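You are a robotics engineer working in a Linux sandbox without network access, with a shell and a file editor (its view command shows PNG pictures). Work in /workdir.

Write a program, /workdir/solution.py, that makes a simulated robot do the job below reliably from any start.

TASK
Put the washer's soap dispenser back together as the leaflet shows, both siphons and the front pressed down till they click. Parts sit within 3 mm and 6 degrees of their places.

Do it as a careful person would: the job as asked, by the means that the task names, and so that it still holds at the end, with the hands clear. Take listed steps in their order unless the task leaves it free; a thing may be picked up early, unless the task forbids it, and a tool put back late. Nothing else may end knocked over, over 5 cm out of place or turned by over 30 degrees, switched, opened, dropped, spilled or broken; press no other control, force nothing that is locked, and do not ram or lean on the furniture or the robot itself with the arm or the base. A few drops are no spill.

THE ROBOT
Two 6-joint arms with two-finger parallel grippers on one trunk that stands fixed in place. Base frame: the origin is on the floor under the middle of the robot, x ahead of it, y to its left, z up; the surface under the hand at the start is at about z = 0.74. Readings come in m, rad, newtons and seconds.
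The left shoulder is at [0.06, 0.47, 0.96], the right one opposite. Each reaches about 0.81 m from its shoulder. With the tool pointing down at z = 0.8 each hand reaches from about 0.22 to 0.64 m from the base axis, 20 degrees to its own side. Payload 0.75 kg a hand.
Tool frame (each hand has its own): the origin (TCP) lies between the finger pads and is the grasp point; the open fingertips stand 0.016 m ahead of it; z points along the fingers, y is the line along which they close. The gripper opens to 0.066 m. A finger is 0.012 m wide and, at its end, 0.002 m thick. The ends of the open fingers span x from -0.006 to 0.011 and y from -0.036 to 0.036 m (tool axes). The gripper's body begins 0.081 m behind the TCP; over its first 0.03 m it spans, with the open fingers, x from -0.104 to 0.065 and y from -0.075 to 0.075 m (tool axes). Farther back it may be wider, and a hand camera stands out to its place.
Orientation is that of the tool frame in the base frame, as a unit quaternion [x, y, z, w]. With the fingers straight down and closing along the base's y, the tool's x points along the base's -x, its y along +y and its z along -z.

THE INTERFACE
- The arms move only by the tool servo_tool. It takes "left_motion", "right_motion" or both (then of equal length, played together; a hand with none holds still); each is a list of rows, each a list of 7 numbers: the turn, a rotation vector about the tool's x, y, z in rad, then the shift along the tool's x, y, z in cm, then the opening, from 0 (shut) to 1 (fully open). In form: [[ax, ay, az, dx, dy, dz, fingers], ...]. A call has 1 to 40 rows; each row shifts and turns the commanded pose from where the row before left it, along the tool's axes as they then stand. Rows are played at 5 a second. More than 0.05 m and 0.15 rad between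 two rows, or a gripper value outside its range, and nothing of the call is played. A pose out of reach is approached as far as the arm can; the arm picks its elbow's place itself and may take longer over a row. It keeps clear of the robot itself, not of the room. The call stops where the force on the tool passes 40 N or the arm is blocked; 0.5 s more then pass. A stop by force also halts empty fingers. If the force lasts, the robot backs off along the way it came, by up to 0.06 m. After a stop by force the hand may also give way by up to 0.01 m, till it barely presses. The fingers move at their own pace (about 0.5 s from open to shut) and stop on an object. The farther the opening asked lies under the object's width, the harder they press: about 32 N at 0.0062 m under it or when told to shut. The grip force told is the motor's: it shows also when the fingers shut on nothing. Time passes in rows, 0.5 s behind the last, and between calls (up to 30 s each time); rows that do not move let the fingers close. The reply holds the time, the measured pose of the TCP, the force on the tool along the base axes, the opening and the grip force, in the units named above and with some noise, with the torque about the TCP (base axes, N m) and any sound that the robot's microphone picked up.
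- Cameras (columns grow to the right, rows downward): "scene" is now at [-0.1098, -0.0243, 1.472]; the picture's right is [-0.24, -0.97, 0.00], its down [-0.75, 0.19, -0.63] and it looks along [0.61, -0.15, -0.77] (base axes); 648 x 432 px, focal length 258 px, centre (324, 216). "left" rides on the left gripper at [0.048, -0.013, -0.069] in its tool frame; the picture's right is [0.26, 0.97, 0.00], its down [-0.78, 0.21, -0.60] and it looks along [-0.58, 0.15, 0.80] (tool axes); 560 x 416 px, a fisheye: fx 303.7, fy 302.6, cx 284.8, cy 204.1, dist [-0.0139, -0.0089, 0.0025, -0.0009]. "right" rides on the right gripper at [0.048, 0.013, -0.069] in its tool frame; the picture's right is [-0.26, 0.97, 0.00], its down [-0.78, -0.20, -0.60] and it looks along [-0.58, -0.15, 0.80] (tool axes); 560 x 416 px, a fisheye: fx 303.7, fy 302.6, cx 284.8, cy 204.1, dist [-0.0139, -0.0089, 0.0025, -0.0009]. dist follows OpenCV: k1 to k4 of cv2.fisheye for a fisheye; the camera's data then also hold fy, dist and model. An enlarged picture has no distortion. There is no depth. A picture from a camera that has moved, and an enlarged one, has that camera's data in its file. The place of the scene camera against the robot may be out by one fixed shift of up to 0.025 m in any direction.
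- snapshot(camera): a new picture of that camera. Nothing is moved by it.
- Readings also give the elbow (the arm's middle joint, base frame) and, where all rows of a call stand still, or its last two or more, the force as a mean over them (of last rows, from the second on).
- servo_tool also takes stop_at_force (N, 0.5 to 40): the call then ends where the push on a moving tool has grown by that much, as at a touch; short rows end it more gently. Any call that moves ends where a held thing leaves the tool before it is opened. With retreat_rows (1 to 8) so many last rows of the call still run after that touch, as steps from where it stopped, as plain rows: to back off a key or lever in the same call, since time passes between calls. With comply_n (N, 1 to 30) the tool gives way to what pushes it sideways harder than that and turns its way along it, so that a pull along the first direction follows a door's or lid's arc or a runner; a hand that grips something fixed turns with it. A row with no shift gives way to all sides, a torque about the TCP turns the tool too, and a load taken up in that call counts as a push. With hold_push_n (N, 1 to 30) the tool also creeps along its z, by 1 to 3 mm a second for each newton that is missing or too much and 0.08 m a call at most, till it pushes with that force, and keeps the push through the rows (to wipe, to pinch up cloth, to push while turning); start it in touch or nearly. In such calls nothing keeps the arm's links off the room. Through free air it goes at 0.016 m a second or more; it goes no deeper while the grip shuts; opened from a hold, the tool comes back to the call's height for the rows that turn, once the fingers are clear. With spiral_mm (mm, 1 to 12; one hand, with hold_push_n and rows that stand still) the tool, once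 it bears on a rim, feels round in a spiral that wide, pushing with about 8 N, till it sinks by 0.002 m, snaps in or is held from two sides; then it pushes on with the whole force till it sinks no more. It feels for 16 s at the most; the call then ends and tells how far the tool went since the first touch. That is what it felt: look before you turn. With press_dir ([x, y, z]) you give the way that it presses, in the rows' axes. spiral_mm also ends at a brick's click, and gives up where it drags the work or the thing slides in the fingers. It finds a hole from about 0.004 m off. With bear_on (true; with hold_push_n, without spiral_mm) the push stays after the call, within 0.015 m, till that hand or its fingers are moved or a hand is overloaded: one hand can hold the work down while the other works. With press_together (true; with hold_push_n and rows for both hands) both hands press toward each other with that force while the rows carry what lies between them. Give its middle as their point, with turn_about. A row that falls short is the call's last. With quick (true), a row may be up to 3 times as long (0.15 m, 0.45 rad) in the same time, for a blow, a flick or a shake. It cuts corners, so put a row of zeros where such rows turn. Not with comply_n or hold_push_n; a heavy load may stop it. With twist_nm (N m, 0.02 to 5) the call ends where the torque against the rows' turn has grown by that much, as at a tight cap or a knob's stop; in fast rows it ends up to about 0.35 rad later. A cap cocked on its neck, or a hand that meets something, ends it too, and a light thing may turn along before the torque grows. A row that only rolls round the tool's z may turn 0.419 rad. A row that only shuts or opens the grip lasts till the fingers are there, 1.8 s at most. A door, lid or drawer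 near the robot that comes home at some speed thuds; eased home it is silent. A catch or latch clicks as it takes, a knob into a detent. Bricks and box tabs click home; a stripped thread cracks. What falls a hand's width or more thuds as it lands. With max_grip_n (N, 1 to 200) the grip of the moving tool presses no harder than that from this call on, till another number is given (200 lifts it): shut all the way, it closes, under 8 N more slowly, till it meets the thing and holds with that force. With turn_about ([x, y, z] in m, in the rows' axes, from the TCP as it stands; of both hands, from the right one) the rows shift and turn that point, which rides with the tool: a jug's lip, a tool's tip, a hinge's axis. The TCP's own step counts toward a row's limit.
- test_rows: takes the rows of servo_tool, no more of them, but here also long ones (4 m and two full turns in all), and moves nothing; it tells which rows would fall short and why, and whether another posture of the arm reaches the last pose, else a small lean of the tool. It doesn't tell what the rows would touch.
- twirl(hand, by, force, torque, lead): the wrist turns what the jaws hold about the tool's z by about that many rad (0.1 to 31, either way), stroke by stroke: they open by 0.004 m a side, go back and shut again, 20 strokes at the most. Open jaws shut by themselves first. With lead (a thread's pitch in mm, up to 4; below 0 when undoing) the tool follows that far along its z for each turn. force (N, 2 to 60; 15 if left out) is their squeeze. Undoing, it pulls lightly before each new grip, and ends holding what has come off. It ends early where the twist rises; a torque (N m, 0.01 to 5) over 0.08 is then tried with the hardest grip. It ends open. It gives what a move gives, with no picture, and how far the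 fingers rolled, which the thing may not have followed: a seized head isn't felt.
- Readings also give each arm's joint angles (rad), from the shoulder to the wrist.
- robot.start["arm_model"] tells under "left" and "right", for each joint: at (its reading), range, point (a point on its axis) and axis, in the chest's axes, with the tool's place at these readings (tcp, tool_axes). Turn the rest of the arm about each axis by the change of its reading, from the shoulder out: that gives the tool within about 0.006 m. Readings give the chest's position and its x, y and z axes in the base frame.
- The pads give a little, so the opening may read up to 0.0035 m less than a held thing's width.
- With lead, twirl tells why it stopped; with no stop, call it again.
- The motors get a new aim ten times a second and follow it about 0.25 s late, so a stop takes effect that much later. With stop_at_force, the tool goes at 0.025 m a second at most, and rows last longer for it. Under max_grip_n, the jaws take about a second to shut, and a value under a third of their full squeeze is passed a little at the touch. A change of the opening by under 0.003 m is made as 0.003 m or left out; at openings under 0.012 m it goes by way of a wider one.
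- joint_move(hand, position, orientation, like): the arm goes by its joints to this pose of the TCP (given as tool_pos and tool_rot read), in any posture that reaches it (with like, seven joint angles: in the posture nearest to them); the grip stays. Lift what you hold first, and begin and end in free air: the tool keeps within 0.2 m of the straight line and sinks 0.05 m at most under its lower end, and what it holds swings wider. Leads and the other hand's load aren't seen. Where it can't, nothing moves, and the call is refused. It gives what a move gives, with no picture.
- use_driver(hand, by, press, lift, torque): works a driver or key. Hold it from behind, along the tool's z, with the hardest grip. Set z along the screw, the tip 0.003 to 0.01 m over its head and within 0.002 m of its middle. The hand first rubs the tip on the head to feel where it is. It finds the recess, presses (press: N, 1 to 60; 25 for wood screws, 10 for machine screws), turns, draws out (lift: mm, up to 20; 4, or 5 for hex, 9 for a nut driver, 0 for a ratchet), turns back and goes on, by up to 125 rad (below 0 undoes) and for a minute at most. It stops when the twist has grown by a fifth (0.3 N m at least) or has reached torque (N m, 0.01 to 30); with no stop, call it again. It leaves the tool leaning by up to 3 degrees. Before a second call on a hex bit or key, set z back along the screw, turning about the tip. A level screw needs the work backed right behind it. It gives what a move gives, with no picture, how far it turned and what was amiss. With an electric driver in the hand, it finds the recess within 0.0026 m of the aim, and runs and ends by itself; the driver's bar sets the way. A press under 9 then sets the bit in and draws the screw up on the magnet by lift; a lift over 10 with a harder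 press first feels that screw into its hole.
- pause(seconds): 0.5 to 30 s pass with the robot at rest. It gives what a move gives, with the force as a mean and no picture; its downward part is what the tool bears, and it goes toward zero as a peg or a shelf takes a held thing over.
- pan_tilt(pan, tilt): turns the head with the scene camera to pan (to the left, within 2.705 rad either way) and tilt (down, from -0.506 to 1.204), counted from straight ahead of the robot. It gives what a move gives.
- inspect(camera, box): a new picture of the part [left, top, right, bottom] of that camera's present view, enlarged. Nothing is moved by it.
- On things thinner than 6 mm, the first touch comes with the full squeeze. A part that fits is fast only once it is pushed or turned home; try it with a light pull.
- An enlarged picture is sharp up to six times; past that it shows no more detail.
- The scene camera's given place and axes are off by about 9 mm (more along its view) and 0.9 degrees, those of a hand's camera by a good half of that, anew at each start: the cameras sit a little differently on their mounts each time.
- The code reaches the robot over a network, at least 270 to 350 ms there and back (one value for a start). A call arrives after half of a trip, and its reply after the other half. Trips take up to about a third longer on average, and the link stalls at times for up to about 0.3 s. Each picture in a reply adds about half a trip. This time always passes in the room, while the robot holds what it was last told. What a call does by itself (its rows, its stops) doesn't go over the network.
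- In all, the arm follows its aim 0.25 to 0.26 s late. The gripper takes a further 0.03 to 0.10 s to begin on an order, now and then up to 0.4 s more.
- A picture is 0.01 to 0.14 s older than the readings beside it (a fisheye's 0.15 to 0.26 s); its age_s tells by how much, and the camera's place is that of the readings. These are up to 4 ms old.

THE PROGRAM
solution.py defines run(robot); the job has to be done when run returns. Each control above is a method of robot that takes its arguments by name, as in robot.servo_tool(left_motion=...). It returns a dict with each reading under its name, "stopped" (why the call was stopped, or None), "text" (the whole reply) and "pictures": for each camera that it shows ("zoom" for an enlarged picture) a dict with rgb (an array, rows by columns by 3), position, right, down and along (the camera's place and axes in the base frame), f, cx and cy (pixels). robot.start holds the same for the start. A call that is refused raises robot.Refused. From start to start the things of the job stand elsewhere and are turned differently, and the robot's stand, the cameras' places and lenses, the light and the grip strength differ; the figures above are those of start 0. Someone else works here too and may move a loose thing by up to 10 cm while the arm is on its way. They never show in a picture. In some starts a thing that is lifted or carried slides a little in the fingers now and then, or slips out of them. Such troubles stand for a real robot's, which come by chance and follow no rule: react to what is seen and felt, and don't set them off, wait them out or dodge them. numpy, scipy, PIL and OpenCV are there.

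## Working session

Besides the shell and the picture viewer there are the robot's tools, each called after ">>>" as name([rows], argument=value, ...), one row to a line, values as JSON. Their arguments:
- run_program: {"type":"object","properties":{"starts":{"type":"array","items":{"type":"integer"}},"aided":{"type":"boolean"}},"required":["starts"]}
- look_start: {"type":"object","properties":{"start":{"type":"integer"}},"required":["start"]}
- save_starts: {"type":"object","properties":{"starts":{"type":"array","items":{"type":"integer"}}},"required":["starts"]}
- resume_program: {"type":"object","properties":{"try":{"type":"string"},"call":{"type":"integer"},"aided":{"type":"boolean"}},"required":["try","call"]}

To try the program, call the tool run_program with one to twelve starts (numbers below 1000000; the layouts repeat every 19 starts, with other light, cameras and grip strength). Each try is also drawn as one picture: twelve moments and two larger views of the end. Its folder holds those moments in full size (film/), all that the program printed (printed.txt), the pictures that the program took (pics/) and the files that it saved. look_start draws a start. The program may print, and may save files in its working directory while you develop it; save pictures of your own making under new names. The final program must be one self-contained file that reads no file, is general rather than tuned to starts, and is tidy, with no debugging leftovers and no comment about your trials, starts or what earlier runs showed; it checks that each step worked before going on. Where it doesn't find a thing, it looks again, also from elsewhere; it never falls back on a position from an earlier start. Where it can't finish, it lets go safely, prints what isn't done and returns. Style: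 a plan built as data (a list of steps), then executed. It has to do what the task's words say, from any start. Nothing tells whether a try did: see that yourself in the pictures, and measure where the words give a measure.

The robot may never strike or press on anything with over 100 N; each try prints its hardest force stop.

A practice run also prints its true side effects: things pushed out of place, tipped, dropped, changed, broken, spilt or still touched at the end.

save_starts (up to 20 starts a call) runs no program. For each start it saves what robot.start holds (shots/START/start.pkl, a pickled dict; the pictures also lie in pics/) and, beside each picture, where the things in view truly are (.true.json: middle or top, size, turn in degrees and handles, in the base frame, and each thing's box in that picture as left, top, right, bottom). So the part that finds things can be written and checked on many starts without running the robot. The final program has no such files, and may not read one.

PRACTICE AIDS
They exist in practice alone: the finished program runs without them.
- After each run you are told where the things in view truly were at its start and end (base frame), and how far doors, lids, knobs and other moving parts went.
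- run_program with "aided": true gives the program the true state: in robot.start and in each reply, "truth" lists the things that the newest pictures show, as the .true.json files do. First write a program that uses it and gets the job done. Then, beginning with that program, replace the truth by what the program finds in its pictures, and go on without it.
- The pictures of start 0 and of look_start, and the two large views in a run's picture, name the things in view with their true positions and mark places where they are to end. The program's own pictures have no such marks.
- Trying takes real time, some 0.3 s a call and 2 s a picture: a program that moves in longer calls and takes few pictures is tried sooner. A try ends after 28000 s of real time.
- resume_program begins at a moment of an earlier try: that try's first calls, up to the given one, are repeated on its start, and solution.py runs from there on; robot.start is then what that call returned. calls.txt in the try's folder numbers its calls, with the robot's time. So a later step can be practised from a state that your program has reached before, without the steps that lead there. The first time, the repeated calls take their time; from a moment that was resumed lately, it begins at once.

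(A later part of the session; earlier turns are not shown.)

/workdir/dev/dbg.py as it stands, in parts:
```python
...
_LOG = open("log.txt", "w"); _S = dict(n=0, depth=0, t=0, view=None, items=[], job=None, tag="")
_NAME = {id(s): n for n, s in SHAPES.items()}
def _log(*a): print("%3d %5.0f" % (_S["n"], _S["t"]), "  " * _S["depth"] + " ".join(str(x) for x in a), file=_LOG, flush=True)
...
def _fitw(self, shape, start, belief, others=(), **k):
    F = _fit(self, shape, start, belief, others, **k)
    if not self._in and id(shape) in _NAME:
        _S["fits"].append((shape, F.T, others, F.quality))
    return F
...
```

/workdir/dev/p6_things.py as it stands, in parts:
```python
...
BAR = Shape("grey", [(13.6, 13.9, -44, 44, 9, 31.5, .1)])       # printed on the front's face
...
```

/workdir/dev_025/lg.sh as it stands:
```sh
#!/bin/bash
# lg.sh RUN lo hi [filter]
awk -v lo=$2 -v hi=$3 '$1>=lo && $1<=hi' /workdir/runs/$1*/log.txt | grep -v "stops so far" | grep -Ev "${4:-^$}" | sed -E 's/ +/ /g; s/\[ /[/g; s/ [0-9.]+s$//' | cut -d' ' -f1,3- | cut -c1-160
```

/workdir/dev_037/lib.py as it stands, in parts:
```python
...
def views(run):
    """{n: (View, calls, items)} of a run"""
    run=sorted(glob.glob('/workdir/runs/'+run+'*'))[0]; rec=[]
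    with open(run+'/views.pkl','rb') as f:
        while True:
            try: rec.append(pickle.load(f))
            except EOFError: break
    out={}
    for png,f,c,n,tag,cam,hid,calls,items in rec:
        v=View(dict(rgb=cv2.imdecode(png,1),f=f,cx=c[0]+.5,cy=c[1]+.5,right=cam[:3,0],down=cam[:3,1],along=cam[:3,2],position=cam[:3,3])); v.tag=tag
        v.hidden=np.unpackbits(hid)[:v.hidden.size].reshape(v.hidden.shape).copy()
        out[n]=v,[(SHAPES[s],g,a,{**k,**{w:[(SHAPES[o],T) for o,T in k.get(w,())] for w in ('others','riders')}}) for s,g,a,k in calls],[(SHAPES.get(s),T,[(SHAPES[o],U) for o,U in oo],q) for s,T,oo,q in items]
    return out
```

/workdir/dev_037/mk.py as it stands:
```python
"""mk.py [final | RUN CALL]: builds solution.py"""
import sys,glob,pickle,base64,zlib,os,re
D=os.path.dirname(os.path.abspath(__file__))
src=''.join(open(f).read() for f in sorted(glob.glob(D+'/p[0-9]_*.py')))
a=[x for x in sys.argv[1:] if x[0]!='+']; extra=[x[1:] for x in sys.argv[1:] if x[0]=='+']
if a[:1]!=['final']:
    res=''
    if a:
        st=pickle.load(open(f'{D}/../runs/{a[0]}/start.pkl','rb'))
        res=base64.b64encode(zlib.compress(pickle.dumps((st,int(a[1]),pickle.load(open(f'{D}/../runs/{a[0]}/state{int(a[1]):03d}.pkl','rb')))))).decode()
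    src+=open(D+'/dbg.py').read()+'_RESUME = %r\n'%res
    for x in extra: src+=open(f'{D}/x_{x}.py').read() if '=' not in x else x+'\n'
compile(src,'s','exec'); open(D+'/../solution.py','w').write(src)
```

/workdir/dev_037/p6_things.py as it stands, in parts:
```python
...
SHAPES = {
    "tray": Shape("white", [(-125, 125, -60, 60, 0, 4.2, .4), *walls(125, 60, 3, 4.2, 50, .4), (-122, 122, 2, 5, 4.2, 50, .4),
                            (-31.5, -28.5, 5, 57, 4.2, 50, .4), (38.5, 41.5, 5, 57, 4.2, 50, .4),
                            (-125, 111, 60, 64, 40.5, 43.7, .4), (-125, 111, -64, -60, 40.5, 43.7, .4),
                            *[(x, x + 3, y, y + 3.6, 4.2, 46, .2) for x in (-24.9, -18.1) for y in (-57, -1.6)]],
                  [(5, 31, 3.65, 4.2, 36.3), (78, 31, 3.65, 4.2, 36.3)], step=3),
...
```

```bash
cd /workdir/dev; sed -n 400,800p p7_job.py
```

```text
                self.where[name], self.load, lost = arm.tool @ self.held, None, lost + [name]
        self.clear_away()
        for name in ["tray"] + self.loose():
            if name in lost:
                self.search(name)

    # ---- the tray

    def bring_tray(self, stand=None):
        """Take the tray by its middle wall and set it beside the board."""
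        self.stand = stand or self.stand
        heading, distance, ahead = STANDS[self.stand]
        self.clear_away()
        arm, tray = self.right if self.carries(self.left) else self.left, self.where["tray"]
        loose = [(SHAPES[name], self.where[name]) for name in self.loose()]
        edge = max(apply(T, shape.corners)[:, 1].max() for shape, T in loose + [(SHAPES["board"], self.board)])
        x = np.clip(apply(self.board, (-.1, 0, 0))[0], *ahead)
        spin, goal = (max(.35, x - .022), edge + .16), flat(x, max(.02, edge + distance), TABLE, heading)
        holds = [pose((8 * MM, 3.5 * MM, 0)) @ pinch((43.5 if self.seated else 32) * MM, yaw) for yaw in (0, np.pi)]
        stops = [flat(*spin, TABLE, yaw) for yaw in (yaw_of(tray), heading) if abs(wrap(yaw_of(tray) - heading)) > 5 * DEG] + [goal]
        hold = max(holds, key=lambda hold: min(.5, *(arm.room(T @ hold) for T in [tray] + stops)) - .05 * abs(wrap(yaw_of(goal @ hold @ DOWN) + .8)))
        arm.move(self.over(arm, tray @ hold))
        self.found("tray", arm.level(self.see(arm, "tray", 45 * MM), yaw_of(tray)))
        offset = (self.where["tray"] - tray)[:3, 3]
        hold = inv(self.take("tray", Grip(arm, hold, UP, 3 * MM)))
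        with handling("tray"):
            for T in [self.where["tray"]] + [nudge(T, np.array([0, offset[1], self.where["tray"][2, 3] - TABLE])) for T in stops]:
                arm.move(lifted(T @ hold, 8 * MM), .1)
                self.found("tray", T)
            arm.move(lifted(T @ hold, -MM), .03)
        self.clear_away()
        self.search("tray")
        miss = gap(nudge(self.where["tray"], offset), T)
        if np.hypot(*miss[:2]) > .04 or abs(miss[5]) > 12 * DEG:
            raise Trouble("the tray has not come along")

    # ---- choosing a grip

    def room(self, arm, T):
        return min(arm.room(lifted(T, dz)) for dz in (0, CLEAR - TABLE))

    def seat_for(self, name, arm, hold):
        """The way round in its seat (tray's frame) that leaves the arm most room with that hold, and that room."""
        seats = [PARTS[name].seat @ flat(0, 0, 0, turn) for turn in PARTS[name].turns]
        return max(((self.room(arm, self.where["tray"] @ seat @ hold), seat) for seat in seats), key=lambda option: option[0])

    def tab_grips(self, name, arm):
        """The grips on a part's tab with which the arm reaches its seat, each with its worth."""
        part = PARTS[name]
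        for yaw, lean in itertools.product((0, np.pi), np.arange(-35, 11, 5) * DEG):
            hold = part.tab @ pinch(part.tips, yaw, lean)
            room = self.seat_for(name, arm, hold)[0]
            if room > 0:
                yield min(room, .3) - .2 * abs(lean - part.lean) - 2 * (lean - part.lean) ** 2, Grip(arm, hold, UP, part.thick, True)

    def other_grips(self, name, arm):
        """The grips from above on a toppled part, with the fingertips no lower than just on the table."""
        shape, T = SHAPES[name], self.where[name]
        for (spot, thick), roll, flip in itertools.product(PARTS[name].spots, np.arange(0, 360, 12) * DEG, (0, np.pi)):
            tool = T @ spot @ pose(turn=(0, roll, 0)) @ flat(0, 0, 0, flip) @ pose(-PADS)
            if tool[2, 2] < -.7:
                hand = gripper(opening(thick))
                sunk = max(0, shape.bottom(T) - 1.5 * MM - hand.bottom(tool))
                hold = inv(T) @ lifted(tool, sunk)
                if sunk < 6.5 * MM and not any(shape.meets(gripper(width), hold, MM) for width in (opening(thick), thick + 7 * MM)):
                    yield -1 - tool[2, 2] - 40 * sunk, Grip(arm, hold, -hold[:3, 2], thick)

    def front_grips(self, arm):
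        """The grips on a toppled front: by a hook, or askew round a long edge, which the fingers lever up as they shut."""
        for y, lean, flip in itertools.product((-43.1 * MM, 43.1 * MM), np.arange(0, 41, 10) * DEG, (0, np.pi)):
            hold = pose((-5 * MM, y, 45 * MM), (0, -np.pi / 2, 0)) @ pinch(MM, flip, lean * np.cos(flip))
            yield .5 * lean, Grip(arm, hold, np.array([-1., 0, 0]), 26.4 * MM)
        upper = np.array([np.sign(self.where["front"][2, 0]), 0, 0])
        for end, y, skew, flip in itertools.product((1, -1), (-25, 0, 25), np.arange(0, 51, 10) * DEG, (0, np.pi)):
            edge = pose((np.array([4, y, 40 + 40 * end]) - 9 * upper) * MM) @ aligned([UP, (0, 1, 0)], [end * UP, upper])
            for depth, spare in np.array([(14, 7), (14, 0), (12, 0), (10, 0)]) * MM:
                hold = edge @ pose(turn=(-skew, 0, 0)) @ pose((0, 24 * MM - spare, 0)) @ pinch(-depth, flip)
                worth = .25 * end - .3 * skew - .002 * abs(y) + 40 * depth + 20 * spare - .8
                yield worth, Grip(arm, hold, unit(end * UP - hold[:3, 2]), 30 * MM, play=10 * MM)

    def reachable(self, name, grips):
        """Those of the grips that can be had where the part lies, marked down near other things and where they have failed."""
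        shape, T = SHAPES[name], self.where[name]
        for worth, grip in grips:
            tool, hand = T @ grip.hold, gripper(opening(grip.thick))
            if tool[2, 2] < (-.6 if grip.play else -.7) and hand.bottom(tool) > shape.bottom(T) - (3.5 if grip.play else 2) * MM:
                room = min(self.room(grip.arm, tool), grip.arm.room(self.vantage(name, grip)))
                if room > 0:
                    failed = sum(np.linalg.norm(gap(tool, other) / np.repeat([20 * MM, 15 * DEG], 3)) < 1 for other in self.failed)
                    yield worth + min(room, .3) - .4 * self.crowding(name, hand, tool) - .2 * failed - .3 * (grip.arm is self.left), grip

    def meeting(self, name, first):
        """The pose in which to hold out a part taken with the first grip, and the other hand's grip on its tab."""
        giver, taker, options = first.arm, self.other_arm(first.arm), []
        for worth, second in self.tab_grips(name, taker):
            if not gripper(first.thick).meets(gripper(opening(second.thick)), inv(first.hold) @ second.hold, 4 * MM):
                a, b = first.hold[:3, 2], second.hold[:3, 2]
                facing = aligned([unit(a - b), unit(a + b)], [(0, 1 if giver is self.right else -1, 0), -UP]) @ pose(-first.hold[:3, 3])
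                for turn in itertools.product((0, .3, -.3), (0, .4, -.4), (0,)):
                    T = pose(MEETING, turn) @ facing
                    room = min(giver.room(T @ first.hold), taker.room(T @ second.hold))
                    if room > .1:
                        options.append((worth + min(room, .5) - .1 * np.abs(turn).sum(), (T, second)))
        return best(options)

    def choose(self, name):
        """The best grip on a part: by its tab, or else one to stand it up by or that leaves the tab free for the other hand."""
        arms = (self.right,) if name == "front" else (self.right, self.left)
        options = list(self.reachable(name, [option for arm in arms for option in self.tab_grips(name, arm)]))
        if tilt_of(self.where[name]) > TOPPLED and name == "front":
            options += self.reachable(name, self.front_grips(self.right))
        elif tilt_of(self.where[name]) > TOPPLED:
            others = self.reachable(name, [option for arm in arms for option in self.other_grips(name, arm)])
            others = sorted(others, key=lambda option: -option[0])[:24]
            options += itertools.islice(((worth, grip) for worth, grip in others if self.meeting(name, grip)), 1)
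        return best(options)

    def setting(self):
        """The best pose on the board's free end for the front in the hand: upright, or else such that it comes to lie
        with its top to the right, from where the hand can lean over it."""
        arm, shape, hand = self.grip.arm, SHAPES["front"], gripper(opening(self.grip.thick))
        spot, options = apply(self.board, (-.1, 0, 0)), []
        for yaw, tilt in itertools.product(np.arange(0, 360, 20) * DEG, np.array([0, 90, 150, -150]) * DEG):
            T = flat(*spot, yaw) @ pose(turn=(0, tilt, 0)) @ pose(-shape.middle)
            T = lifted(T, TABLE + 6 * MM - shape.bottom(T))
            tool = T @ inv(self.held)
            if tool[2, 2] < -.45 and hand.bottom(tool) > TABLE + 6 * MM and self.room(arm, tool) > .05:
                worth = .4 * unit(T[:2, 2]) @ (.3, -.95) - .3 * tool[2, 2] if tilt else 1.2
                crowded = self.crowding("front", hand, tool) + self.crowding("front", shape, T)
                options.append((worth + min(self.room(arm, tool), .3) - .4 * crowded, T))
        if not options:
            raise Trouble("the front cannot be set down as it is held")
        return best(options)

    # ---- a part

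    def pinched(self, name, held):
        """The pose in the hand with the tab flat between the pads."""
        tab = held @ PARTS[name].tab
        across = tab[:3, 1] * np.sign(tab[1, 1])
        held = pose(PADS, np.cross(across, [0, 1, 0])) @ pose(-PADS) @ held
        return nudge(held, np.array([0, -(held @ PARTS[name].tab)[1, 3], 0]))

    def check_load(self):
        if self.grip.arm.width < 2 * MM:
            raise Trouble("the %s has slipped out of the fingers" % self.load)

    def see_load(self, view):
        """Find how the part lies between the pads: it may have slid or swung there."""
        arm, name, fits = self.grip.arm, self.load, []
        eye = inv(arm.tool) @ view.camera
        for drop, swing in itertools.product(np.arange(0, 19, 6) * MM, (0, -9 * DEG, 9 * DEG)):
            slip = pose(PADS + drop * -arm.tool[2, :3], (0, swing, 0)) @ pose(-PADS)
            start = inv(eye) @ self.pinched(name, slip @ self.held)
            lever = np.eye(6)
            lever[:3, 3:] = np.cross(apply(inv(eye), PADS) - start[:3, 3], np.eye(3))
            axes = np.kron(np.eye(2), eye[:3, :3]) @ lever
            belief = axes.T @ np.diag(np.array([3 * MM, .7 * MM, 3 * MM, .7 * DEG, 5 * DEG, .7 * DEG]) ** -2.) @ axes
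            fits.append(view.fit(SHAPES[name], start, belief, [(SHAPES["tray"], inv(view.camera) @ self.where["tray"])]))
            if fits[0].quality > .65:
                break
        fit = max(fits, key=lambda fit: fit.quality + .08 * (fit is fits[0]))
        if fit.quality < .25:
            raise Trouble("the %s is not seen in the hand" % name)
        self.held = eye @ fit.T
        self.where[name] = arm.tool @ self.held

    def lookout(self, arm):
        """The pose from which a hand sees the tray and the back of the front."""
        seat, squint = self.where["tray"] @ PARTS["front"].seat, (10 if arm is self.right else -10) * DEG
        return max((seat @ flat(0, 0, .165, bearing * DEG) @ flat(-.2, 0, 0, squint) @ DOWN @ pose(turn=(0, -38 * DEG, 0))
                    for bearing in (25, -25, 70, -70)), key=lambda T: min(arm.room(T), .2))

    def see_both(self, reach):
        """Find the held part and the tray in one picture."""
        self.check_load()
        arm, first, edge_on = self.grip.arm, reach > 20 * MM, PARTS[self.load].edge_on
        view = arm.look()
        self.where[self.load] = arm.tool @ self.held
        if not edge_on:
            self.see_load(view)
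        tray = self.find_near(view, "tray", reach, (3 if first else .4) * DEG)
        self.found("tray", arm.level(tray) if first else tray)
        if edge_on and not first:
            view = self.other_arm(arm).look()
            view.camera = tray @ inv(self.find_near(view, "tray", 45 * MM)) @ view.camera
            self.see_load(view)

    def approach(self, name, grip):
        """Look at a part from some way off, on the way to a grip. Returns how far it is from where it was thought."""
        arm, guess = grip.arm, self.where[name]
        arm.grip(opening(grip.thick))
        arm.move(self.vantage(name, grip))
        self.found(name, self.see(arm, name, 35 * MM, (4 if tilt_of(guess) < 10 * DEG else 8) * DEG))
        return gap(guess, self.where[name])

    def hold(self, name, grip):
        self.failed.append(self.where[name] @ grip.hold)
        held = self.take(name, grip)
        self.failed.pop()
        self.load, self.grip, self.held = name, grip, self.pinched(name, held) if grip.by_tab else held
        grip.arm.clicked = False

    def fetch(self, name):
        """Take hold of a part on the table."""
        grip = self.choose(name)
        if grip is None and tilt_of(self.where[name]) < TOPPLED:
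            self.bring_tray()
            grip = self.choose(name)
        if grip is None:
            raise Trouble("no hand can take the %s where it lies" % name, name)
        self.park(self.other_arm(grip.arm))
        offset, seen = self.approach(name, grip), self.where[name]
        if tilt_of(seen) < 10 * DEG:
            self.align_head(offset[:3] * [1, 1, 0])
            self.found(name, seen)
        if self.room(grip.arm, seen @ grip.hold) < .08 or tilt_of(seen) > 10 * DEG:
            grip = self.choose(name) or grip
            self.park(self.other_arm(grip.arm))
            self.approach(name, grip)
        self.hold(name, grip)
        self.picked = self.where[name]

    def hand_over(self):
        """Hold a part that had toppled out to the other hand, which takes it by its tab."""
        name, giver = self.load, self.grip.arm
        plan = self.meeting(name, self.grip._replace(hold=inv(self.held)))
        if plan is None:
            raise Trouble("the other hand cannot take over the %s" % name)
        giver.move(lifted(giver.tool, max(0, MEETING[2] - 40 * MM - giver.tool[2, 3])), .08)
        giver.move(plan[0] @ inv(self.held))
        self.check_load()
        self.found(name, giver.tool @ self.held)
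        self.approach(name, plan[1])
        self.hold(name, plan[1])
        self.let_go(giver, 70 * MM)
        self.park(giver)

    def watch_front(self, swings):
        """Find with the scene camera how the front has turned in the fingers, by about one of the swings round its length."""
        self.check_load()
        shape, T, pads = SHAPES["front"], self.grip.arm.tool @ self.held, apply(self.grip.arm.tool, PADS)
        view = self.head.look(apply(T, [corner + d for corner in shape.corners for d in (-.04, .04)]))
        fit = surest(view.find(shape, pose(pads, swing * DEG * T[:3, 1]) @ pose(-pads) @ T, 25 * MM, 6 * DEG, 12 * MM, 8 * DEG,
                               riders=[(BAR, np.eye(4))]) for swing in swings)
        if fit.quality < .3:
            raise Trouble("the front is not seen in the hand")
        self.held = inv(self.grip.arm.tool) @ pose(pads, gap(T, fit.T)[3:]) @ pose(-pads) @ T

    def stand_up(self):
        """Set a front that had toppled down again, upright or at least so that it can be taken better."""
        arm = self.grip.arm
        self.rise(arm)
        for swings in (range(-45, 46, 15), (-10, 0, 10)):
            goal = self.setting()
            arm.move(self.over(arm, goal @ inv(self.held)))
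            self.watch_front(swings)
        self.set_down(goal)
        self.clear_away()
        self.search("front")

    def line_up(self, seat):
        """Hold the part where its way in begins. Returns how much too low it is."""
        arm, part = self.grip.arm, PARTS[self.load]
        start = pose(part.way[0]) @ seat
        for higher in (12 * MM, 0, 0, 0, 0):
            goal = lifted(self.where["tray"] @ start, higher) @ inv(self.held)
            arm.settle(goal, 3 * MM if higher else .7 * part.within, self.held[:3, 3])
            self.see_both((9 if higher else 6) * MM)
            miss = gap(arm.tool @ self.held, self.where["tray"] @ start)
            if not higher and np.hypot(*miss[:2]) < part.within and np.linalg.norm(miss[3:]) < 1.5 * DEG:
                break
        if np.hypot(*miss[:2]) > 4 * MM:
            raise Trouble("the %s does not line up with its seat" % self.load)
        return miss[2]

    def let_down(self, too_low):
        """Follow the part's way in, feeling round where it catches. Returns whether it has gone in."""
        arm, axes = self.grip.arm, self.where["tray"][:3, :3]
        steps = np.diff(PARTS[self.load].way, axis=0)
        steps[0, 2] += too_low
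        for step, after in zip(steps, [*steps[1:], None]):
            short = arm.shift(axes @ step)[2]
            if short < -4 * MM and (after is None or after[2] < -2 * MM):
                for aside in np.diff(FEEL, axis=0) * MM:
                    short = arm.shift(axes @ [*aside, 0])[2]
                    if short > -2.5 * MM:
                        break
                else:
                    return arm.clicked or after is None and short > -7 * MM
        return True

    def lower(self):
        """Carry the part to the tray and let it down into its seat."""
        arm, name = self.grip.arm, self.load
        watchers = [self.other_arm(arm)] * PARTS[name].edge_on
        if min([self.seat_for(name, arm, inv(self.held))[0]] + [watcher.room(self.lookout(watcher)) for watcher in watchers]) < 0:
            self.bring_tray()
        seat = self.seat_for(name, arm, inv(self.held))[1]
        aside = np.array([0, 50 * MM * np.sign(arm.chain.shoulder[1]), 0])
        self.carry(nudge(self.where["tray"] @ seat, aside))
        self.see_both(30 * MM)
        self.carry(self.where["tray"] @ pose(PARTS[name].way[0]) @ seat)
        for watcher in watchers:
            watcher.grip(Arm.FULL_WIDTH)
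            watcher.move(self.lookout(watcher))
        for x, y in np.array(FEEL[:5]) * MM:
            too_low, top = self.line_up(pose((x, y, 0)) @ seat), arm.tool[2, 3]
            if self.let_down(too_low):
                return self.check_load()
            arm.shift([0, 0, top + 10 * MM - arm.goal_pose[2, 3]])
            self.see_both(12 * MM)
        raise Trouble("the %s does not go into its seat" % name)

    def off_seat(self, name):
        """Look at a part in the tray. Returns how far (m) and by what turn (rad) it is off its seat."""
        arm, part = self.grip.arm, PARTS[name]
        self.found("tray", arm.level(self.see(arm, "tray", 14 * MM)))
        self.found(name, self.see(arm, name, 14 * MM))
        return part.gap(self.where["tray"] @ part.seat, self.where[name])

    def put_in(self, name):
        """Fetch a part and set it into its seat, where it has to click or to be seen in place."""
        if name in self.seated:
            return
        for _ in range(4):
            if not self.load:
                self.fetch(name)
            if self.grip.by_tab:
                break
            self.stand_up() if name == "front" else self.hand_over()
        else:
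            raise Trouble("no hand has got the %s by its tab" % name)
        self.lower()
        arm, part = self.grip.arm, PARTS[name]
        arm.press(34 if part.clicks else 4, 10 * MM)
        if part.clicks and not arm.clicked:
            raise Trouble("the %s has not clicked" % name)
        self.let_go(arm)
        if not part.clicks:
            miss = self.off_seat(name)
            if np.hypot(*miss[:2]) > 5 * MM or miss[2] > 4 * MM or np.linalg.norm(miss[3:]) > 6 * DEG:
                raise Trouble("the %s is not in its seat" % name)
        self.seated.append(name)
        self.found("tray", self.where["tray"])

    def put_back(self):
        """Set the part in the hand down where it was picked up."""
        arm = self.grip.arm
        goal = self.picked @ inv(self.held) if self.room(arm, self.picked @ inv(self.held)) > 0 else None
        if goal is None:
            goal = PARK[arm.side]
            goal = lifted(goal, TABLE + 6 * MM - SHAPES[self.load].bottom(goal @ self.held))
        arm.move(self.over(arm, goal))
        self.set_down(goal @ self.held)

    def give_up(self):
        """Leave the hands empty and clear."""
        for action in [self.clear_away] + [self.put_back, self.clear_away] * bool(self.load):
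            try:
                action()
            except Trouble as trouble:
                print("While letting go:", trouble)


PLAN = [
    ("get_ready",),
    ("survey",),
    ("bring_tray", "alongside"),
    ("put_in", "insert"),
    ("put_in", "bleach siphon"),
    ("put_in", "softener siphon"),
    ("put_in", "divider"),
    ("bring_tray", "end on"),
    ("put_in", "front"),
    ("clear_away",),
]
TRIES = 6


def run(robot):
    job = Job(robot)
    for number, (step, *things) in enumerate(PLAN):
        trouble = None
        for _ in range(TRIES):
            try:
                if trouble:
                    job.recover(trouble)
                getattr(job, step)(*things)
                break
            except (Trouble, robot.Refused) as new:
                trouble = new if isinstance(new, Trouble) else Trouble(str(new))
                print("Trouble:", trouble)
        else:
            job.give_up()
            print("Not done:", "; ".join(" ".join(left) for left in PLAN[number:]))
            return
    print("The dispenser is put together.")
```

```bash
cd /workdir/dev; cat p1_geom.py p5_arm.py
```

```text
import collections
import contextlib
import functools
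import itertools

import cv2
import numpy as np
from scipy.spatial.transform import Rotation

MM = 1e-3
DEG = np.pi / 180
DOWN = np.diag([-1., 1, -1, 1])     # the tool with its fingers straight down


# ---------------------------------------------------------------- poses (4 x 4)

def pose(xyz=(0, 0, 0), turn=(0, 0, 0)):
    out = np.eye(4)
    out[:3, :3] = Rotation.from_rotvec(turn).as_matrix()
    out[:3, 3] = xyz
    return out


def flat(x, y, z, yaw):
    return pose((x, y, z), (0, 0, yaw))


def inv(T):
    out = np.eye(4)
    out[:3, :3] = T[:3, :3].T
    out[:3, 3] = -T[:3, :3].T @ T[:3, 3]
    return out


def apply(T, points):
    return np.asarray(points, float) @ T[:3, :3].T + T[:3, 3]


def rotvec(R):
    return Rotation.from_matrix(R[:3, :3]).as_rotvec()


def gap(A, B):
    """Shift and turn that take pose A to pose B, along the axes they are given in."""
    return np.r_[B[:3, 3] - A[:3, 3], rotvec(B[:3, :3] @ A[:3, :3].T)]


def nudge(T, d):
    """Pose T shifted by d[:3] and turned about its own origin by d[3:]."""
    turn = Rotation.from_rotvec(d[3:] if len(d) > 3 else (0, 0, 0)) * Rotation.from_matrix(T[:3, :3])
    return pose(T[:3, 3] + d[:3], turn.as_rotvec())


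def lifted(T, dz):
    return nudge(T, np.array([0, 0, dz]))


def aligned(old, new):
    """The turn that takes the directions old to the directions new."""
    return pose(turn=Rotation.align_vectors(new, old)[0].as_rotvec())


def yaw_of(T):
    return np.arctan2(T[1, 0] - T[0, 1], T[0, 0] + T[1, 1])


def tilt_of(T):
    return np.arccos(np.clip(T[2, 2], -1, 1))


def wrap(angle):
    return (angle + np.pi) % (2 * np.pi) - np.pi


def unit(v):
    return v / (np.linalg.norm(v, axis=-1, keepdims=True) + 1e-12)


# ---------------------------------------------------------------- cameras and arms

TIPS = np.array([3.5, 0, 16]) * MM      # the middle between the fingertips, in the tool's frame
PADS = np.array([3.5, 0, 9]) * MM


class Trouble(Exception):
    """A step did not work; lost names the thing that has to be looked for."""

    def __init__(self, text, lost=None):
        super().__init__(text)
        self.lost = lost


@contextlib.contextmanager
def handling(name):
    """After any trouble in here, the thing may have moved and has to be looked for."""
    try:
        yield
    except Trouble as trouble:
        raise Trouble(str(trouble), name)


def eased(length, turn, speed):
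    """How much of a move (m, rad) is done after each row, for a soft start and stop."""
    t = np.linspace(0, 1, int(7.5 * max(length, turn / 4) / speed) + 3)[1:]
    return t * t * (3 - 2 * t)


def enlarge(robot, name, camera, points, widest=np.inf):
    """An enlarged picture of the points from the camera at that pose, at most widest (rad) to each side."""
    lens, seen = robot.start["pictures"][name], apply(inv(camera), points)
    size = np.array(lens["rgb"].shape[1::-1])
    if lens.get("model") == "fisheye":
        off_axis = unit(seen[:, :2]) * np.arctan2(np.hypot(*seen[:, :2].T), seen[:, 2])[:, None]
        aspect = np.ones(2)
    else:
        off_axis, aspect = seen[:, :2] / seen[:, 2:], size / size[1]
    pixels = np.clip(lens["f"] * off_axis + [lens["cx"], lens["cy"]], 0, size)
    half = np.clip((np.ptp(pixels, axis=0) / 2 / aspect).max(), size[1] / 12, min(widest * lens["f"], size[1] / 2)) * aspect
    middle = np.clip((pixels.min(0) + pixels.max(0)) / 2, half, size - half)
    return robot.inspect(camera=name, box=np.r_[middle - half, middle + half].astype(int).tolist())["pictures"]["zoom"]


def straighten(picture):
    """A whole fisheye picture, redrawn without its distortion."""
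    f, cx, cy = 340, 430, 340
    x, y = np.meshgrid((np.arange(2 * cx) + .5 - cx) / f, (np.arange(2 * cy) + .5 - cy) / f)
    angle = np.arctan(np.hypot(x, y))
    scale = angle * np.polyval([*picture["dist"][::-1], 1], angle ** 2) / np.hypot(x, y)
    u, v = picture["cx"] - .5 + picture["f"] * scale * x, picture["cy"] - .5 + picture["fy"] * scale * y
    rgb = cv2.remap(picture["rgb"], u.astype(np.float32), v.astype(np.float32), cv2.INTER_CUBIC, borderMode=cv2.BORDER_REPLICATE)
    inside = (u > 0) & (v > 0) & (u < picture["rgb"].shape[1] - 1) & (v < picture["rgb"].shape[0] - 1)
    return {**picture, "rgb": np.maximum(rgb, 1) * inside[..., None], "f": f, "cx": cx, "cy": cy}


class Head:
    """The scene camera, turned to the table."""

    def __init__(self, robot):
        self.robot, self.shift = robot, np.zeros(3)
        robot.pan_tilt(pan=-.1, tilt=.95)
        self.camera = camera_pose(robot.snapshot(camera="scene")["pictures"]["scene"])

    def look(self, points):
        view = View(enlarge(self.robot, "scene", nudge(self.camera, self.shift), points))
        view.camera = nudge(view.camera, self.shift)
        return view


class Arm:
    """Moves one soft arm to true poses, and looks through its hand's camera."""

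    BAND = np.array([2.5, 9.5, 7, 1.6, 1.2, 4.2]) * 1e-3        # rad that a joint stays behind, by its friction
    STIFFNESS = np.array([43, 265, 227, 10, 37, 10.])           # N m / rad
    FULL_WIDTH = 0.066
    LEAST_BEND = 0.34                                           # rad at the elbow and the wrist
    MOST_BIAS = 11 * DEG                                        # between the true and the read turn of the hand
    NEAREST = 0.215                                             # m ahead; nearer, the hand meets the trunk

    def __init__(self, robot, side):
        start = robot.start
        self.robot, self.side = robot, side
        self.chain = Chain(start["arm_model"][side], pose(start["chest position"], rotvec(np.transpose(start["chest axes"]))))
        self.clicked = False
        self._note(start)
        self._forget_lead()
        self.opening = min(1., self.width / self.FULL_WIDTH)
        self.bias = np.zeros(6)
        self.sureness = 0.
        self.eye = self.mount = inv(self.read) @ camera_pose(start["pictures"][side])

    @property
    def tool(self):
        """The true pose of the tool, as far as it is known."""
        return nudge(self.read, self.bias)

    @property
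    def goal_pose(self):
        """The true pose that the tool was last sent to."""
        return nudge(self.chain.forward(self.goal)[0], self.bias)

    def _note(self, reply):
        self.width, self.force = reply[self.side + "_width"], np.array(reply[self.side + "_contact_force"])
        self.q = np.array(reply[self.side + "_joint angles"])[self.chain.used]
        self._refine(pose(reply[self.side + "_tool_pos"], Rotation.from_quat(reply[self.side + "_tool_rot"]).as_rotvec()))

    def _refine(self, read):
        """Correct the joint angles by the finer reading of the tool's pose."""
        T, J = self.chain.forward(self.q)
        weighted = J.T * np.repeat([10, .25], 3)
        self.q = self.q + np.linalg.solve(weighted @ J + np.eye(6), weighted @ gap(T, read))
        self.read = self.chain.forward(self.q)[0]

    def _forget_lead(self):
        self.aim, self.goal, self.sag, self.way = self.read, self.q, np.zeros(6), np.zeros(6)

    def joints(self, T, near):
        """The joint angles near the given ones for a true pose, or None where it is out of reach."""
        q = self.chain.inverse(nudge(T, -self.bias), near)
        return q if q is not None and self._margin(q) > 0 else None

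    def _margin(self, q):
        low, high = self.chain.limits.T
        return min(min(q[2], q[4]) - self.LEAST_BEND, 2 * min((q - low).min(), (high - q).min()) - .06)

    def posture(self, T):
        """The usual joint angles for a true pose, or None."""
        bearing = np.arctan2(*(T[:3, 3] - self.chain.shoulder)[1::-1])
        q = self.chain.inverse(nudge(T, -self.bias), np.array([bearing, .2, 1.4, 0, 1.5, wrap(bearing - yaw_of(T @ DOWN))]))
        return None if q is None or T[0, 3] < self.NEAREST else wrap(q)

    def room(self, T):
        """How far (rad) the joints stay from their limits at a true pose; below 0 where it is out of reach."""
        q = self.posture(T)
        return -1 if q is None else self._margin(q)

    def path(self, goal, speed=.12, q=None):
        """Joint angles row by row along an eased straight line, turning whichever way the wrist allows; or None."""
        first = self.q if q is None else q
        start = nudge(self.chain.forward(first)[0], self.bias)
        swing, shift = yaw_of(goal @ inv(start)), goal[:3, 3] - start[:3, 3]
        for yaw in (swing, swing - 2 * np.pi * np.sign(swing)):
            lean = rotvec(flat(0, 0, 0, -yaw) @ goal @ inv(start))
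            rows = [first]
            for s in eased(np.linalg.norm(shift), abs(yaw) + np.linalg.norm(lean), speed):
                T = nudge(nudge(start, np.r_[s * shift, s * lean]), np.r_[0, 0, 0, 0, 0, s * yaw])
                rows.append(self.joints(T, rows[-1]))
                if rows[-1] is None:
                    break
            else:
                return rows
        return None

    def sweep(self, goal, speed):
        """Joint angles row by row, all joints turning evenly, but with the tool never below the straight line; or None."""
        if self.room(goal) < 0:
            return None
        rows, turn, shift = [self.q], self.posture(goal) - self.q, gap(self.tool, goal)[:3]
        for s in eased(np.linalg.norm(shift), np.linalg.norm(turn), speed):
            T = self.chain.forward(self.q + s * turn)[0]
            q = self.chain.inverse(lifted(T, max(0, self.read[2, 3] + s * shift[2] - T[2, 3])), self.q + s * turn)
            if q is None:
                return None
            rows.append(q)
        return rows

    def _play(self, poses):
        """Command the tool through the poses, one a row or more, and let it come to rest."""
        rows = []
        for goal in poses:
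            d = gap(self.aim, goal)
            parts = int(max(np.linalg.norm(d[:3]) / .045, np.linalg.norm(d[3:]) / .14)) + 1
            for _ in range(parts):
                shift, turn = d.reshape(2, 3) @ self.aim[:3, :3] / parts
                rows.append([*turn, *(100 * shift), self.opening])
                self.aim = nudge(self.aim, d / parts)
        rows += [[0] * 6 + [self.opening]] * 2
        for at in range(0, len(rows), 40):
            reply = self.robot.servo_tool(**{self.side + "_motion": np.array(rows[at:at + 40]).tolist()})
            self._note(reply)
            self.clicked |= any(sound in reply["text"].lower() for sound in ("click", "snap"))
            if reply["stopped"]:
                self._forget_lead()
                raise Trouble("the %s hand was stopped: %s" % (self.side, reply["stopped"]))
            if "out of reach" in reply["text"]:
                self.aim, self.goal = self._led(self.q), self.q
                raise Trouble("the %s hand has fallen short" % self.side)

    def _route(self, goal, speed, q=None):
        rows = self.path(goal, speed, q)
        if rows is None:
            raise Trouble("the %s hand cannot reach there" % self.side)
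        return rows

    def _led(self, q):
        """The command that leads each joint by its sag and its friction; the shoulder's grows with the reach."""
        reach = np.hypot(*(self.chain.forward(q)[0][:3, 3] - self.chain.shoulder)[:2])
        return self.chain.forward(q + self.sag + self.way * self.BAND * [1, reach / .38, 1, 1, 1, 1])[0]

    def _follow(self, *legs):
        """Go through lists of joint angles."""
        poses = []
        for rows in legs:
            for before, q in zip(rows, rows[1:]):
                self.way = np.where(np.abs(q - before) * (len(rows) - 1) > .2 * self.BAND, np.sign(q - before), self.way)
                poses.append(self._led(q))
        self.goal = legs[-1][-1]
        self._play(poses)

    def move(self, goal, speed=.12):
        """Go to a true pose, in a straight line if the joints allow."""
        self._follow(self.path(goal, speed) or self.sweep(goal, speed) or self._route(goal, speed))

    def settle(self, goal, within=MM, point=(0, 0, 0)):
        """Come down to a pose, each joint always from the same side so that its friction repeats, and correct
        until the point (tool frame) is that near the vertical through its goal."""
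        sag, high = self.sag, False
        for attempt in range(5):
            there = self._route(lifted(goal, 10 * MM), .12)
            down = self._route(goal, .03, there[-1])
            back = down[0] - np.where(down[-1] - down[0] < -.2 * self.BAND, -1, 1) * (self.BAND / 2 + 3e-3)
            self._follow(there, [down[0], back, back], [back, down[0]], down)
            miss, turn = apply(goal, point) - apply(self.tool, point), np.linalg.norm(gap(self.tool, goal)[3:])
            if miss[2] < (-5 if high else -12) * MM:
                self.sag = sag
                raise Trouble("something is under the %s hand" % self.side)
            high = miss[2] < -5 * MM
            learnt = (self.goal - self.q) * np.clip(np.linalg.norm(miss) / (3 * MM) + turn / DEG, .4, 1)
            self.sag, self.goal = self.sag + learnt, self.goal - learnt
            if np.hypot(*miss[:2]) < within * (1 + attempt / 8) and abs(miss[2]) < max(1.5 * MM, within) and turn < .5 * DEG + 4 * within:
                return

    def shift(self, by, speed=.02):
        """Go on from the last goal without turning. Returns how far the hand stays short of the new one."""
        goal = nudge(self.goal_pose, np.asarray(by))
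        self._follow(self._route(goal, speed, self.goal))
        return goal[:3, 3] - self.tool[:3, 3]

    def _bear(self, newtons, q, trim=0):
        """Lead the joints from the angles q by the torques that push the pads straight down with that force."""
        T, J = self.chain.forward(q)
        give = newtons * J.T @ np.r_[0, 0, -1, np.cross(T[:3, :3] @ PADS, [0, 0, -1])] / self.STIFFNESS
        self.way, self.goal = np.clip(give / self.BAND, -1, 1), q
        d = gap(self.aim, self._led(q + give + trim))
        count = int(np.linalg.norm(d[:3]) / (3 * MM)) + 1
        self._play([nudge(self.aim, d * (k + 1) / count) for k in range(count)])

    def press(self, most, deepest):
        """Push down harder and harder, keeping the hand from turning, until it clicks, the force is most (N)
        or the hand has sunk by deepest (m); then let up."""
        start, q, trim = self.read, self.q, np.zeros(6)
        for newtons in np.arange(4, most + 1, 2):
            last = self.clicked
            self._bear(newtons, q, trim)
            sunk = start[2, 3] - self.read[2, 3]
            q = q + np.linalg.solve(self.chain.forward(q)[1], gap(self.chain.forward(q)[0], lifted(start, -sunk)))
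            trim[3:] += .8 * (q - self.q)[3:]
            if last or sunk > deepest or self.force[2] > 35:
                break
        self._bear(0, self.q)

    def grip(self, width):
        self.opening = min(1., width / self.FULL_WIDTH)
        self._play([self.aim] * 2)

    def look(self, points=None):
        """A picture of the points, or of all that the camera sees, with the fingers marked as hidden."""
        if points is None:
            view = View(straighten(self.robot.snapshot(camera=self.side)["pictures"][self.side]))
        else:
            view = View(enlarge(self.robot, self.side, self.tool @ self.eye, points, .6))
        self._refine(view.camera @ inv(self.mount))
        view.camera = self.tool @ self.eye
        for hull in Fingers(self.width).hulls(1.2 * MM):
            view.cover(apply(inv(self.eye), hull))
        return view

    def level(self, tray, yaw=None):
        """Learn how the hand truly leans from the tray's seen pose, and from its yaw if that is known. Returns the pose put right."""
        before, turn = self.tool, rotvec(flat(0, 0, 0, yaw_of(tray) if yaw is None else yaw) @ inv(tray))
        if np.linalg.norm(self.bias[3:] + turn) > self.MOST_BIAS:
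            raise Trouble("the tray does not stand as it did", "tray")
        self.bias = self.bias + np.r_[0, 0, 0, turn]
        return self.tool @ inv(before) @ tray

    def find_fingers(self):
        """Measure where the camera sits against the fingertips."""
        fingers = Fingers(self.width)
        tips = np.vstack([fingers.ring(side, z, 22 * MM) for side in (1, -1) for z in (16 * MM, 0)])
        view = View(enlarge(self.robot, self.side, self.eye, tips, .62))
        guesses = [inv(self.eye) @ pose((0, 0, z)) for z in np.arange(-16, 17, 4) * MM]
        fits = [view.fit(fingers, T, spread(5 * MM, .3 * DEG), blurs=(4, 3, 2, 1.2)) for T in view.search(fingers, guesses, 22 * MM, keep=12)]
        best = surest(fits)
        if best.quality > max(.55, self.sureness):
            self.eye, self.sureness = inv(best.T), best.quality
```

```bash
cd /workdir/dev; python3 - <<'E'
s=open('dbg.py').read()
s=s.replace('_NAME = {id(s): n for n, s in SHAPES.items()}','_NAME = {id(s): n for n, s in {**SHAPES, "bar": BAR}.items()}')
s=s.replace('if not self._in and id(shape) in _NAME:','if not self._in and id(shape) in _NAME and shape is not BAR:')
open('dbg.py','w').write(s)
s=open('lib.py').read()
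s=s.replace('    out={}\n    for png','    out={}; SH={**SHAPES,"bar":BAR}\n    for png').replace('[(SHAPES[s],g,a','[(SH[s],g,a').replace('[(SHAPES[o],T) for o,T in k.get','[(SH[o],T) for o,T in k.get').replace('SHAPES.get(s),T,[(SHAPES[o],U)','SH.get(s),T,[(SH[o],U)')
open('lib.py','w').write(s)
E
python3 mk.py 040_start39 215; cat sm.py lg.sh ds.sh dr.sh x_slip.py x_drop.py
```

```text
"""sm.py FROM [TO]: short summaries"""
import sys,glob,re
lo=int(sys.argv[1]); hi=int(sys.argv[2]) if len(sys.argv)>2 else 9999
for r in sorted(glob.glob('/workdir/runs/*')):
    n=r.split('/')[-1]
    if not n[:3].isdigit() or not lo<=int(n[:3])<=hi: continue
    try: L=open(r+'/log.txt').read().splitlines()
    except OSError: print(n,'no log'); continue
    print('#',n,L[-1][:9] if L else ''); cur=''; q={}; out=[]
    def flush():
        global cur,q,out
        if cur and (q or out): print('  ',cur,' '.join('%s%.2f'%kv for kv in q.items()),'|',' '.join(out))
        q={}; out=[]
    lastf=''; lastz=0
    for l in L:
        t=l[10:].strip()
        if t.startswith('=='): flush(); lastz=0; cur=l[:3]+' '+t[3:].replace('put_in ','')[:8]
        elif m:=re.match(r'(find|fit) (\w+).*? q([\d.]+)',t):
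            k='h' if m[1]=='fit' else 't' if m[2]=='tray' else 'p'; q[k]=min(q.get(k,1),float(m[3]))
        elif t.startswith('!!'): out.append('@%s %s'%(l[:3],t[11:100].replace('the right hand was stopped: stopped in ','')))
        elif t.startswith('see_both'):
            z=float(re.findall(r'-?[\d.]+',t.split('pads')[1])[2]); off=re.findall(r'-?[\d.]+',t)[:2]
            if abs(z-lastz)>2: out.append('z%.0f'%z); lastz=z
        elif t.startswith('line_up'): out.append('L%s(%s,%s)'%(t.split()[1],*off))
        elif t.startswith('shift') and out and out[-1][0] in 'Ls': out.append('s%.0f'%float(re.search(r'short \[(.*?)\]',t)[1].split()[-1]))
        elif t.startswith('_bear') and not t.startswith('_bear 0'): lastf=t.split()[1]
        elif t.startswith('press'): out.append(('click' if 'True' in t else 'press')+lastf)
        elif t.startswith('off_seat'): out.append('['+' '.join('%.0f'%float(x) for x in re.findall(r'-?[\d.]+',t))+']')
        elif t.startswith('>') and 'heard: snap' not in t and 'stop' not in t: out.append('@%s %s'%(l[:3],t[:50]))
        elif 'Traceback' in t or 'Error' in l: out.append(l[:100])
    flush()
#!/bin/bash
# lg.sh RUN lo hi [filter]
awk -v lo=$2 -v hi=$3 '$1>=lo && $1<=hi' $(ls -d /workdir/runs/$1* | head -1)/log.txt | grep -v "stops so far" | grep -Ev "${4:-^$}" | sed -E 's/ +/ /g; s/\[ /[/g; s/ [0-9.]+s$//' | cut -d' ' -f1,3- | cut -c1-160
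#!/bin/bash
for r in /workdir/runs/$1*; do echo "## $r"; awk '/WILL DROP/{on=1} on' $r/log.txt | grep -E "WILL|SEARCHED|TRUTH|TROUBLE|hand_over|press |Error|line_up" | grep -v "TROUBLE dropped" | sed -E 's/^ *//; s/ +/ /g' | cut -d' ' -f1,3- | awk '/no hand can/{n++} n<2' | cut -c1-120 | head -${2:-30}; done
#!/bin/bash
for r in /workdir/runs/$1*; do echo "## $r"; grep -E "DROPPED|SEARCHED|TRUTH|TROUBLE|choose|hand_over|press |Error" $r/log.txt | sed -E 's/^ *//; s/ +/ /g; s/!! TROUBLE/!!/; s/hold \[[^]]*\]//; s/ siphon//' | cut -d' ' -f1,3- | awk '/DROPPED/{on=1; next} /has slipped out/{next} /press/{if(on) print; on=0; next} on||/!!/{k=$0; sub(/^[0-9]+ /,"",k); if(!(k in s)) print; s[k]=1}' | cut -c1-110; done
_TRUE = {"insert": "prewash insert", "divider": "soap divider", "front": "dispenser front"}
_D = dict(left=None, count={}, rng=None)
def _truth(self, name):
    truth = self.left.robot._r.snapshot(camera="scene").get("truth"); _S["n"] += 1
    if truth:
        truth = truth["things"] if isinstance(truth, dict) else truth
        for t in truth:
            if t["name"] == _TRUE.get(name, name): _log("TRUTH", name, np.array(t["centre"]) * 1e3, t["yaw"], t.get("tilt"))
_hold = Job.hold
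def _holdw(self, name, grip):
    _hold(self, name, grip)
    _D["rng"] = _D["rng"] or np.random.default_rng(int(abs(self.where["tray"][1, 3]) * 1e7) + _SEED)
    _D["left"] = None
    if name[:3] in _WHICH and grip.by_tab and _D["count"].get(name, 0) < _TIMES:
        _D["count"][name] = _D["count"].get(name, 0) + 1
        _D["left"] = int(_D["rng"].uniform(*_ROWS)); _log("WILL DROP at row", _D["left"])
Job.hold = _holdw
_getattr = _Robot.__getattr__
def _ga(self, name):
    call = _getattr(self, name)
    def slipping(**k):
        job = _S["job"]
        if _D["left"] is None or not job.load or job.grip.arm.side + "_motion" not in k: return call(**k)
        key = job.grip.arm.side + "_motion"; rows = k[key]
        if len(rows) <= _D["left"]: _D["left"] -= len(rows); return call(**k)
        n, _D["left"] = _D["left"], None
        wide = (job.grip.thick + .0035) / .066
        rows = [r if i < n else r[:6] + [wide] for i, r in enumerate(rows[:n + 4])][-38:] + [[0] * 6 + [wide]] * 2
        r = dict(call(**{key: rows})); _log("DROPPED", job.load, _p(job.grip.arm.tool @ job.held)); arm = job.grip.arm
        arm._note(r); arm.goal = arm.q; arm.aim = arm._led(arm.q)
        raise Trouble("dropped")
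    return slipping if name == "servo_tool" else call
_Robot.__getattr__ = _ga
_search = Job.search
def _searchw(self, name):
    try: _search(self, name)
    finally:
        if name != "tray": _log("SEARCHED", _p(self.where[name] @ pose(SHAPES[name].middle))); _truth(self, name)
Job.search = _searchw
_WHICH, _TIMES, _ROWS, _SEED = "fro", 4, (8, 130), 0
TRIES = 9
_TRUE = {"insert": "prewash insert", "divider": "soap divider", "front": "dispenser front"}
_lower = Job.lower
def _truth(self, name):
    truth = self.left.robot._r.snapshot(camera="scene").get("truth"); _S["n"] += 1
    if truth:
        truth = truth["things"] if isinstance(truth, dict) else truth
        for t in truth:
            if t["name"] == _TRUE.get(name, name): _log("TRUTH", name, np.array(t["centre"]) * 1e3, t["yaw"], t.get("tilt"))
def _drop(self):
    name = self.load; self.dropped = getattr(self, "dropped", [])
    if name not in self.dropped and name[:3] in _WHICH:
        self.dropped.append(name)
        rng = np.random.default_rng(int(abs(self.where["tray"][1, 3]) * 1e7) + len(name)); arm = self.grip.arm
        goal = self.over(arm, self.where["tray"] @ self.seat_for(name, arm, inv(self.held))[1] @ inv(self.held))
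        arm.move(nudge(arm.tool, gap(arm.tool, goal) * rng.uniform(.0, 1.1)))
        try: arm.move(nudge(arm.tool, np.r_[0, 0, .0, rng.uniform(-.3, .3, 2), 0]))
        except Trouble: pass
        arm.grip(.04); arm.grip(0); _log("DROPPED", name); self.check_load()
    _lower(self)
Job.lower = _drop
_search = Job.search
def _searchw(self, name):
    try: _search(self, name)
    finally:
        if name != "tray": _log("SEARCHED", _p(self.where[name] @ pose(SHAPES[name].middle))); _truth(self, name)
Job.search = _searchw
def _run(robot):
    job = Job(robot)
    for step, *things in PLAN:
        trouble = None
        for _ in range(TRIES):
            try:
                if trouble: job.recover(trouble)
                getattr(job, step)(*things); break
            except (Trouble, robot.Refused) as new:
                trouble = new if isinstance(new, Trouble) else Trouble(str(new)); print("Trouble:", trouble)
        else:
            job.give_up(); print("Not done:", step, things)
_WHICH = "ins ble sof div fro"
```

>>> resume_program(try="runs/040_start39", call=215)

```text
start 39: the program ran to its end; ended at 901 s after 106 calls; force stops 0; side effects: none; picture: runs/042_start39/film.png
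truly, at the start (base frame, m): soap dispenser middle [0.395, 0.146, 0.765], turned 0.0 degrees; soap divider middle [0.356, -0.314, 0.778], turned -93.0 degrees; prewash insert middle [0.42, -0.096, 0.778], turned 134.0 degrees; bleach siphon middle [0.331, -0.256, 0.774], turned 141.0 degrees; softener siphon middle [0.404, -0.243, 0.774], turned -93.0 degrees; dispenser front middle [0.353, -0.388, 0.786], turned -93.0 degrees; draining board middle [0.359, -0.256, 0.752], turned -93.0 degrees
truly, at the end (base frame, m): soap dispenser middle [0.363, 0.105, 0.765], turned -90.0 degrees; soap divider middle [0.336, 0.125, 0.776], turned 90.0 degrees; prewash insert middle [0.393, 0.181, 0.776], turned -90.0 degrees; bleach siphon middle [0.394, 0.1, 0.775], turned 90.0 degrees; softener siphon middle [0.394, 0.027, 0.775], turned -90.0 degrees; dispenser front middle [0.363, -0.026, 0.78], turned -90.0 degrees; bottom letter boxes door middle [0.497, -0.656, 1.07], turned to 0.0 degrees (shut 0.0, open 105.0); draining board middle [0.361, -0.255, 0.752], turned -93.0 degrees; network plug middle [0.516, -0.488, 0.746], turned 90.0 degrees; network plug middle [0.516, -0.532, 0.746], turned 90.0 degrees; teal t-shirt middle [0.58, 0.483, 0.781], its own corners (two of the hem, then the upper outer ends) [[0.644, 0.483, 0.746], [0.583, 0.48, 0.746], [0.545, 0.577, 0.746], [0.63, 0.402, 0.746]], the middle of its top edge [0.505, 0.512, 0.751], 18% lying open; third letter boxes door middle [0.497, -0.656, 1.21], turned to 0.0 degrees (shut 0.0, open 105.0); power plug middle [0.518, -0.588, 0.745], turned 90.0 degrees; blue network lead middle [0.648, -0.51, 0.743]; power plug middle [0.518, -0.632, 0.745], turned 90.0 degrees; washing tub middle [0.665, 0.49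, 0.777], turned 0.0 degrees
truly, parts that move: bottom letter boxes door turns from 0 (shut) to 105 (open) degrees: 0 at the start, 0 to 0 on the way, 0 at the end; third letter boxes door turns from 0 (shut) to 105 (open) degrees: 0 at the start, 0 to 0 on the way, 0 at the end
The dispenser is put together.
```

```bash
cd /workdir; dev/lg.sh 042 200 400 "find|settle|grip|shift|_bear|move" | head -80; for r in 035_start31 035_start32 036_start21 036_start24 036_start30; do echo $r $(ls runs/$r | grep state | tr '\n' ' ') $(grep -E "DROPPED" runs/$r/log.txt | cut -c1-4 | tr '\n' ' '); done
```

```text
215 == recover
223 second_look 2.49 t91 2.48 t92 2.47 t91 2.40 t90 2.03 t71 2.02 t72 1.99 t107 1.98 t107
223 == put_in front
223 choose right tab False thick 26.4 hold [-19.1 43.1 53.5] tool (392.6 -166.4 776.0) yaw -99.4 tilt 41.1
227 choose right tab False thick 26.4 hold [-19.1 43.1 53.5] tool (398.2 -160.8 778.5) yaw -99.4 tilt 42.8
240 setting (365.3 -146.5 746.0) yaw 0.0 tilt 0.0 tool (344.1 -104.8 799.3) yaw 0.2 tilt 49.6
243 watch_front (378.8 -146.2 861.1) yaw 0.7 tilt 16.5 w 25.2
243 setting (365.3 -146.5 746.0) yaw 100.0 tilt 0.0 tool (328.5 -171.9 800.2) yaw 97.3 tilt 34.0
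243 sweep (63, array([1.2, 0.3, 1.9, -1.1, 0.9, 1.9]), array([0.6, 0.2, 2. , 0.7, 1. , -1.5]))
246 watch_front (369.7 -148.2 848.8) yaw 104.6 tilt 7.4 w 25.1
264 second_look 2.07 t2 2.06 t2
269 second_look 2.10 t2 2.09 t1
269 choose right tab True thick 18.0 hold [4. 3.5 75. ] tool (364.1 -152.9 813.2) yaw 179.0 tilt 2.5
290 level bias [0.7 -2.4 0. ]
290 see_both off seat [46.8 -15.2 110.1] mm [0.6 -2.9 0.2] deg pads [4. 0.5 65.9] mm 
298 fit front q0.67 first 0.67 d [-0.2 -0.6 7.2] mm [0.5 0.5 0.1] deg
298 see_both off seat [16.2 -1. 43.7] mm [-0.4 -1. -0.2] deg pads [4. -0.3 73.1] mm 
301 fit front q0.72 first 0.72 d [0.6 0.1 0.7] mm [-0.1 0.1 0. ] deg
301 see_both off seat [13.6 -0.1 42. ] mm [0. 0.5 -0.2] deg pads [4. 0.1 73.8] mm 
301 line_up 6 calls
314 > heard: snap
316 press clicked True after 7
035_start31 state002.pkl state009.pkl state011.pkl state029.pkl state066.pkl state105.pkl state146.pkl state199.pkl state220.pkl state234.pkl state243.pkl state249.pkl state255.pkl state261.pkl state267.pkl state273.pkl state279.pkl state285.pkl 234
035_start32 state002.pkl state006.pkl state008.pkl state028.pkl state083.pkl state127.pkl state170.pkl state203.pkl state223.pkl state235.pkl state244.pkl state250.pkl state256.pkl state262.pkl state268.pkl state274.pkl state280.pkl state286.pkl 235
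036_start21 state002.pkl state009.pkl state011.pkl state028.pkl state064.pkl state101.pkl state145.pkl state181.pkl state208.pkl state223.pkl state232.pkl state238.pkl state244.pkl state250.pkl state256.pkl state262.pkl state268.pkl 223
036_start24 state002.pkl state006.pkl state008.pkl state029.pkl state061.pkl state106.pkl state144.pkl state177.pkl state197.pkl state225.pkl state237.pkl state261.pkl state309.pkl state354.pkl state399.pkl state440.pkl state485.pkl state526.pkl 225 261
036_start30 state002.pkl state009.pkl state011.pkl state029.pkl state063.pkl state101.pkl state136.pkl state172.pkl state192.pkl state217.pkl state228.pkl state251.pkl state306.pkl state351.pkl state396.pkl state445.pkl state490.pkl state539.pkl 217 251
```

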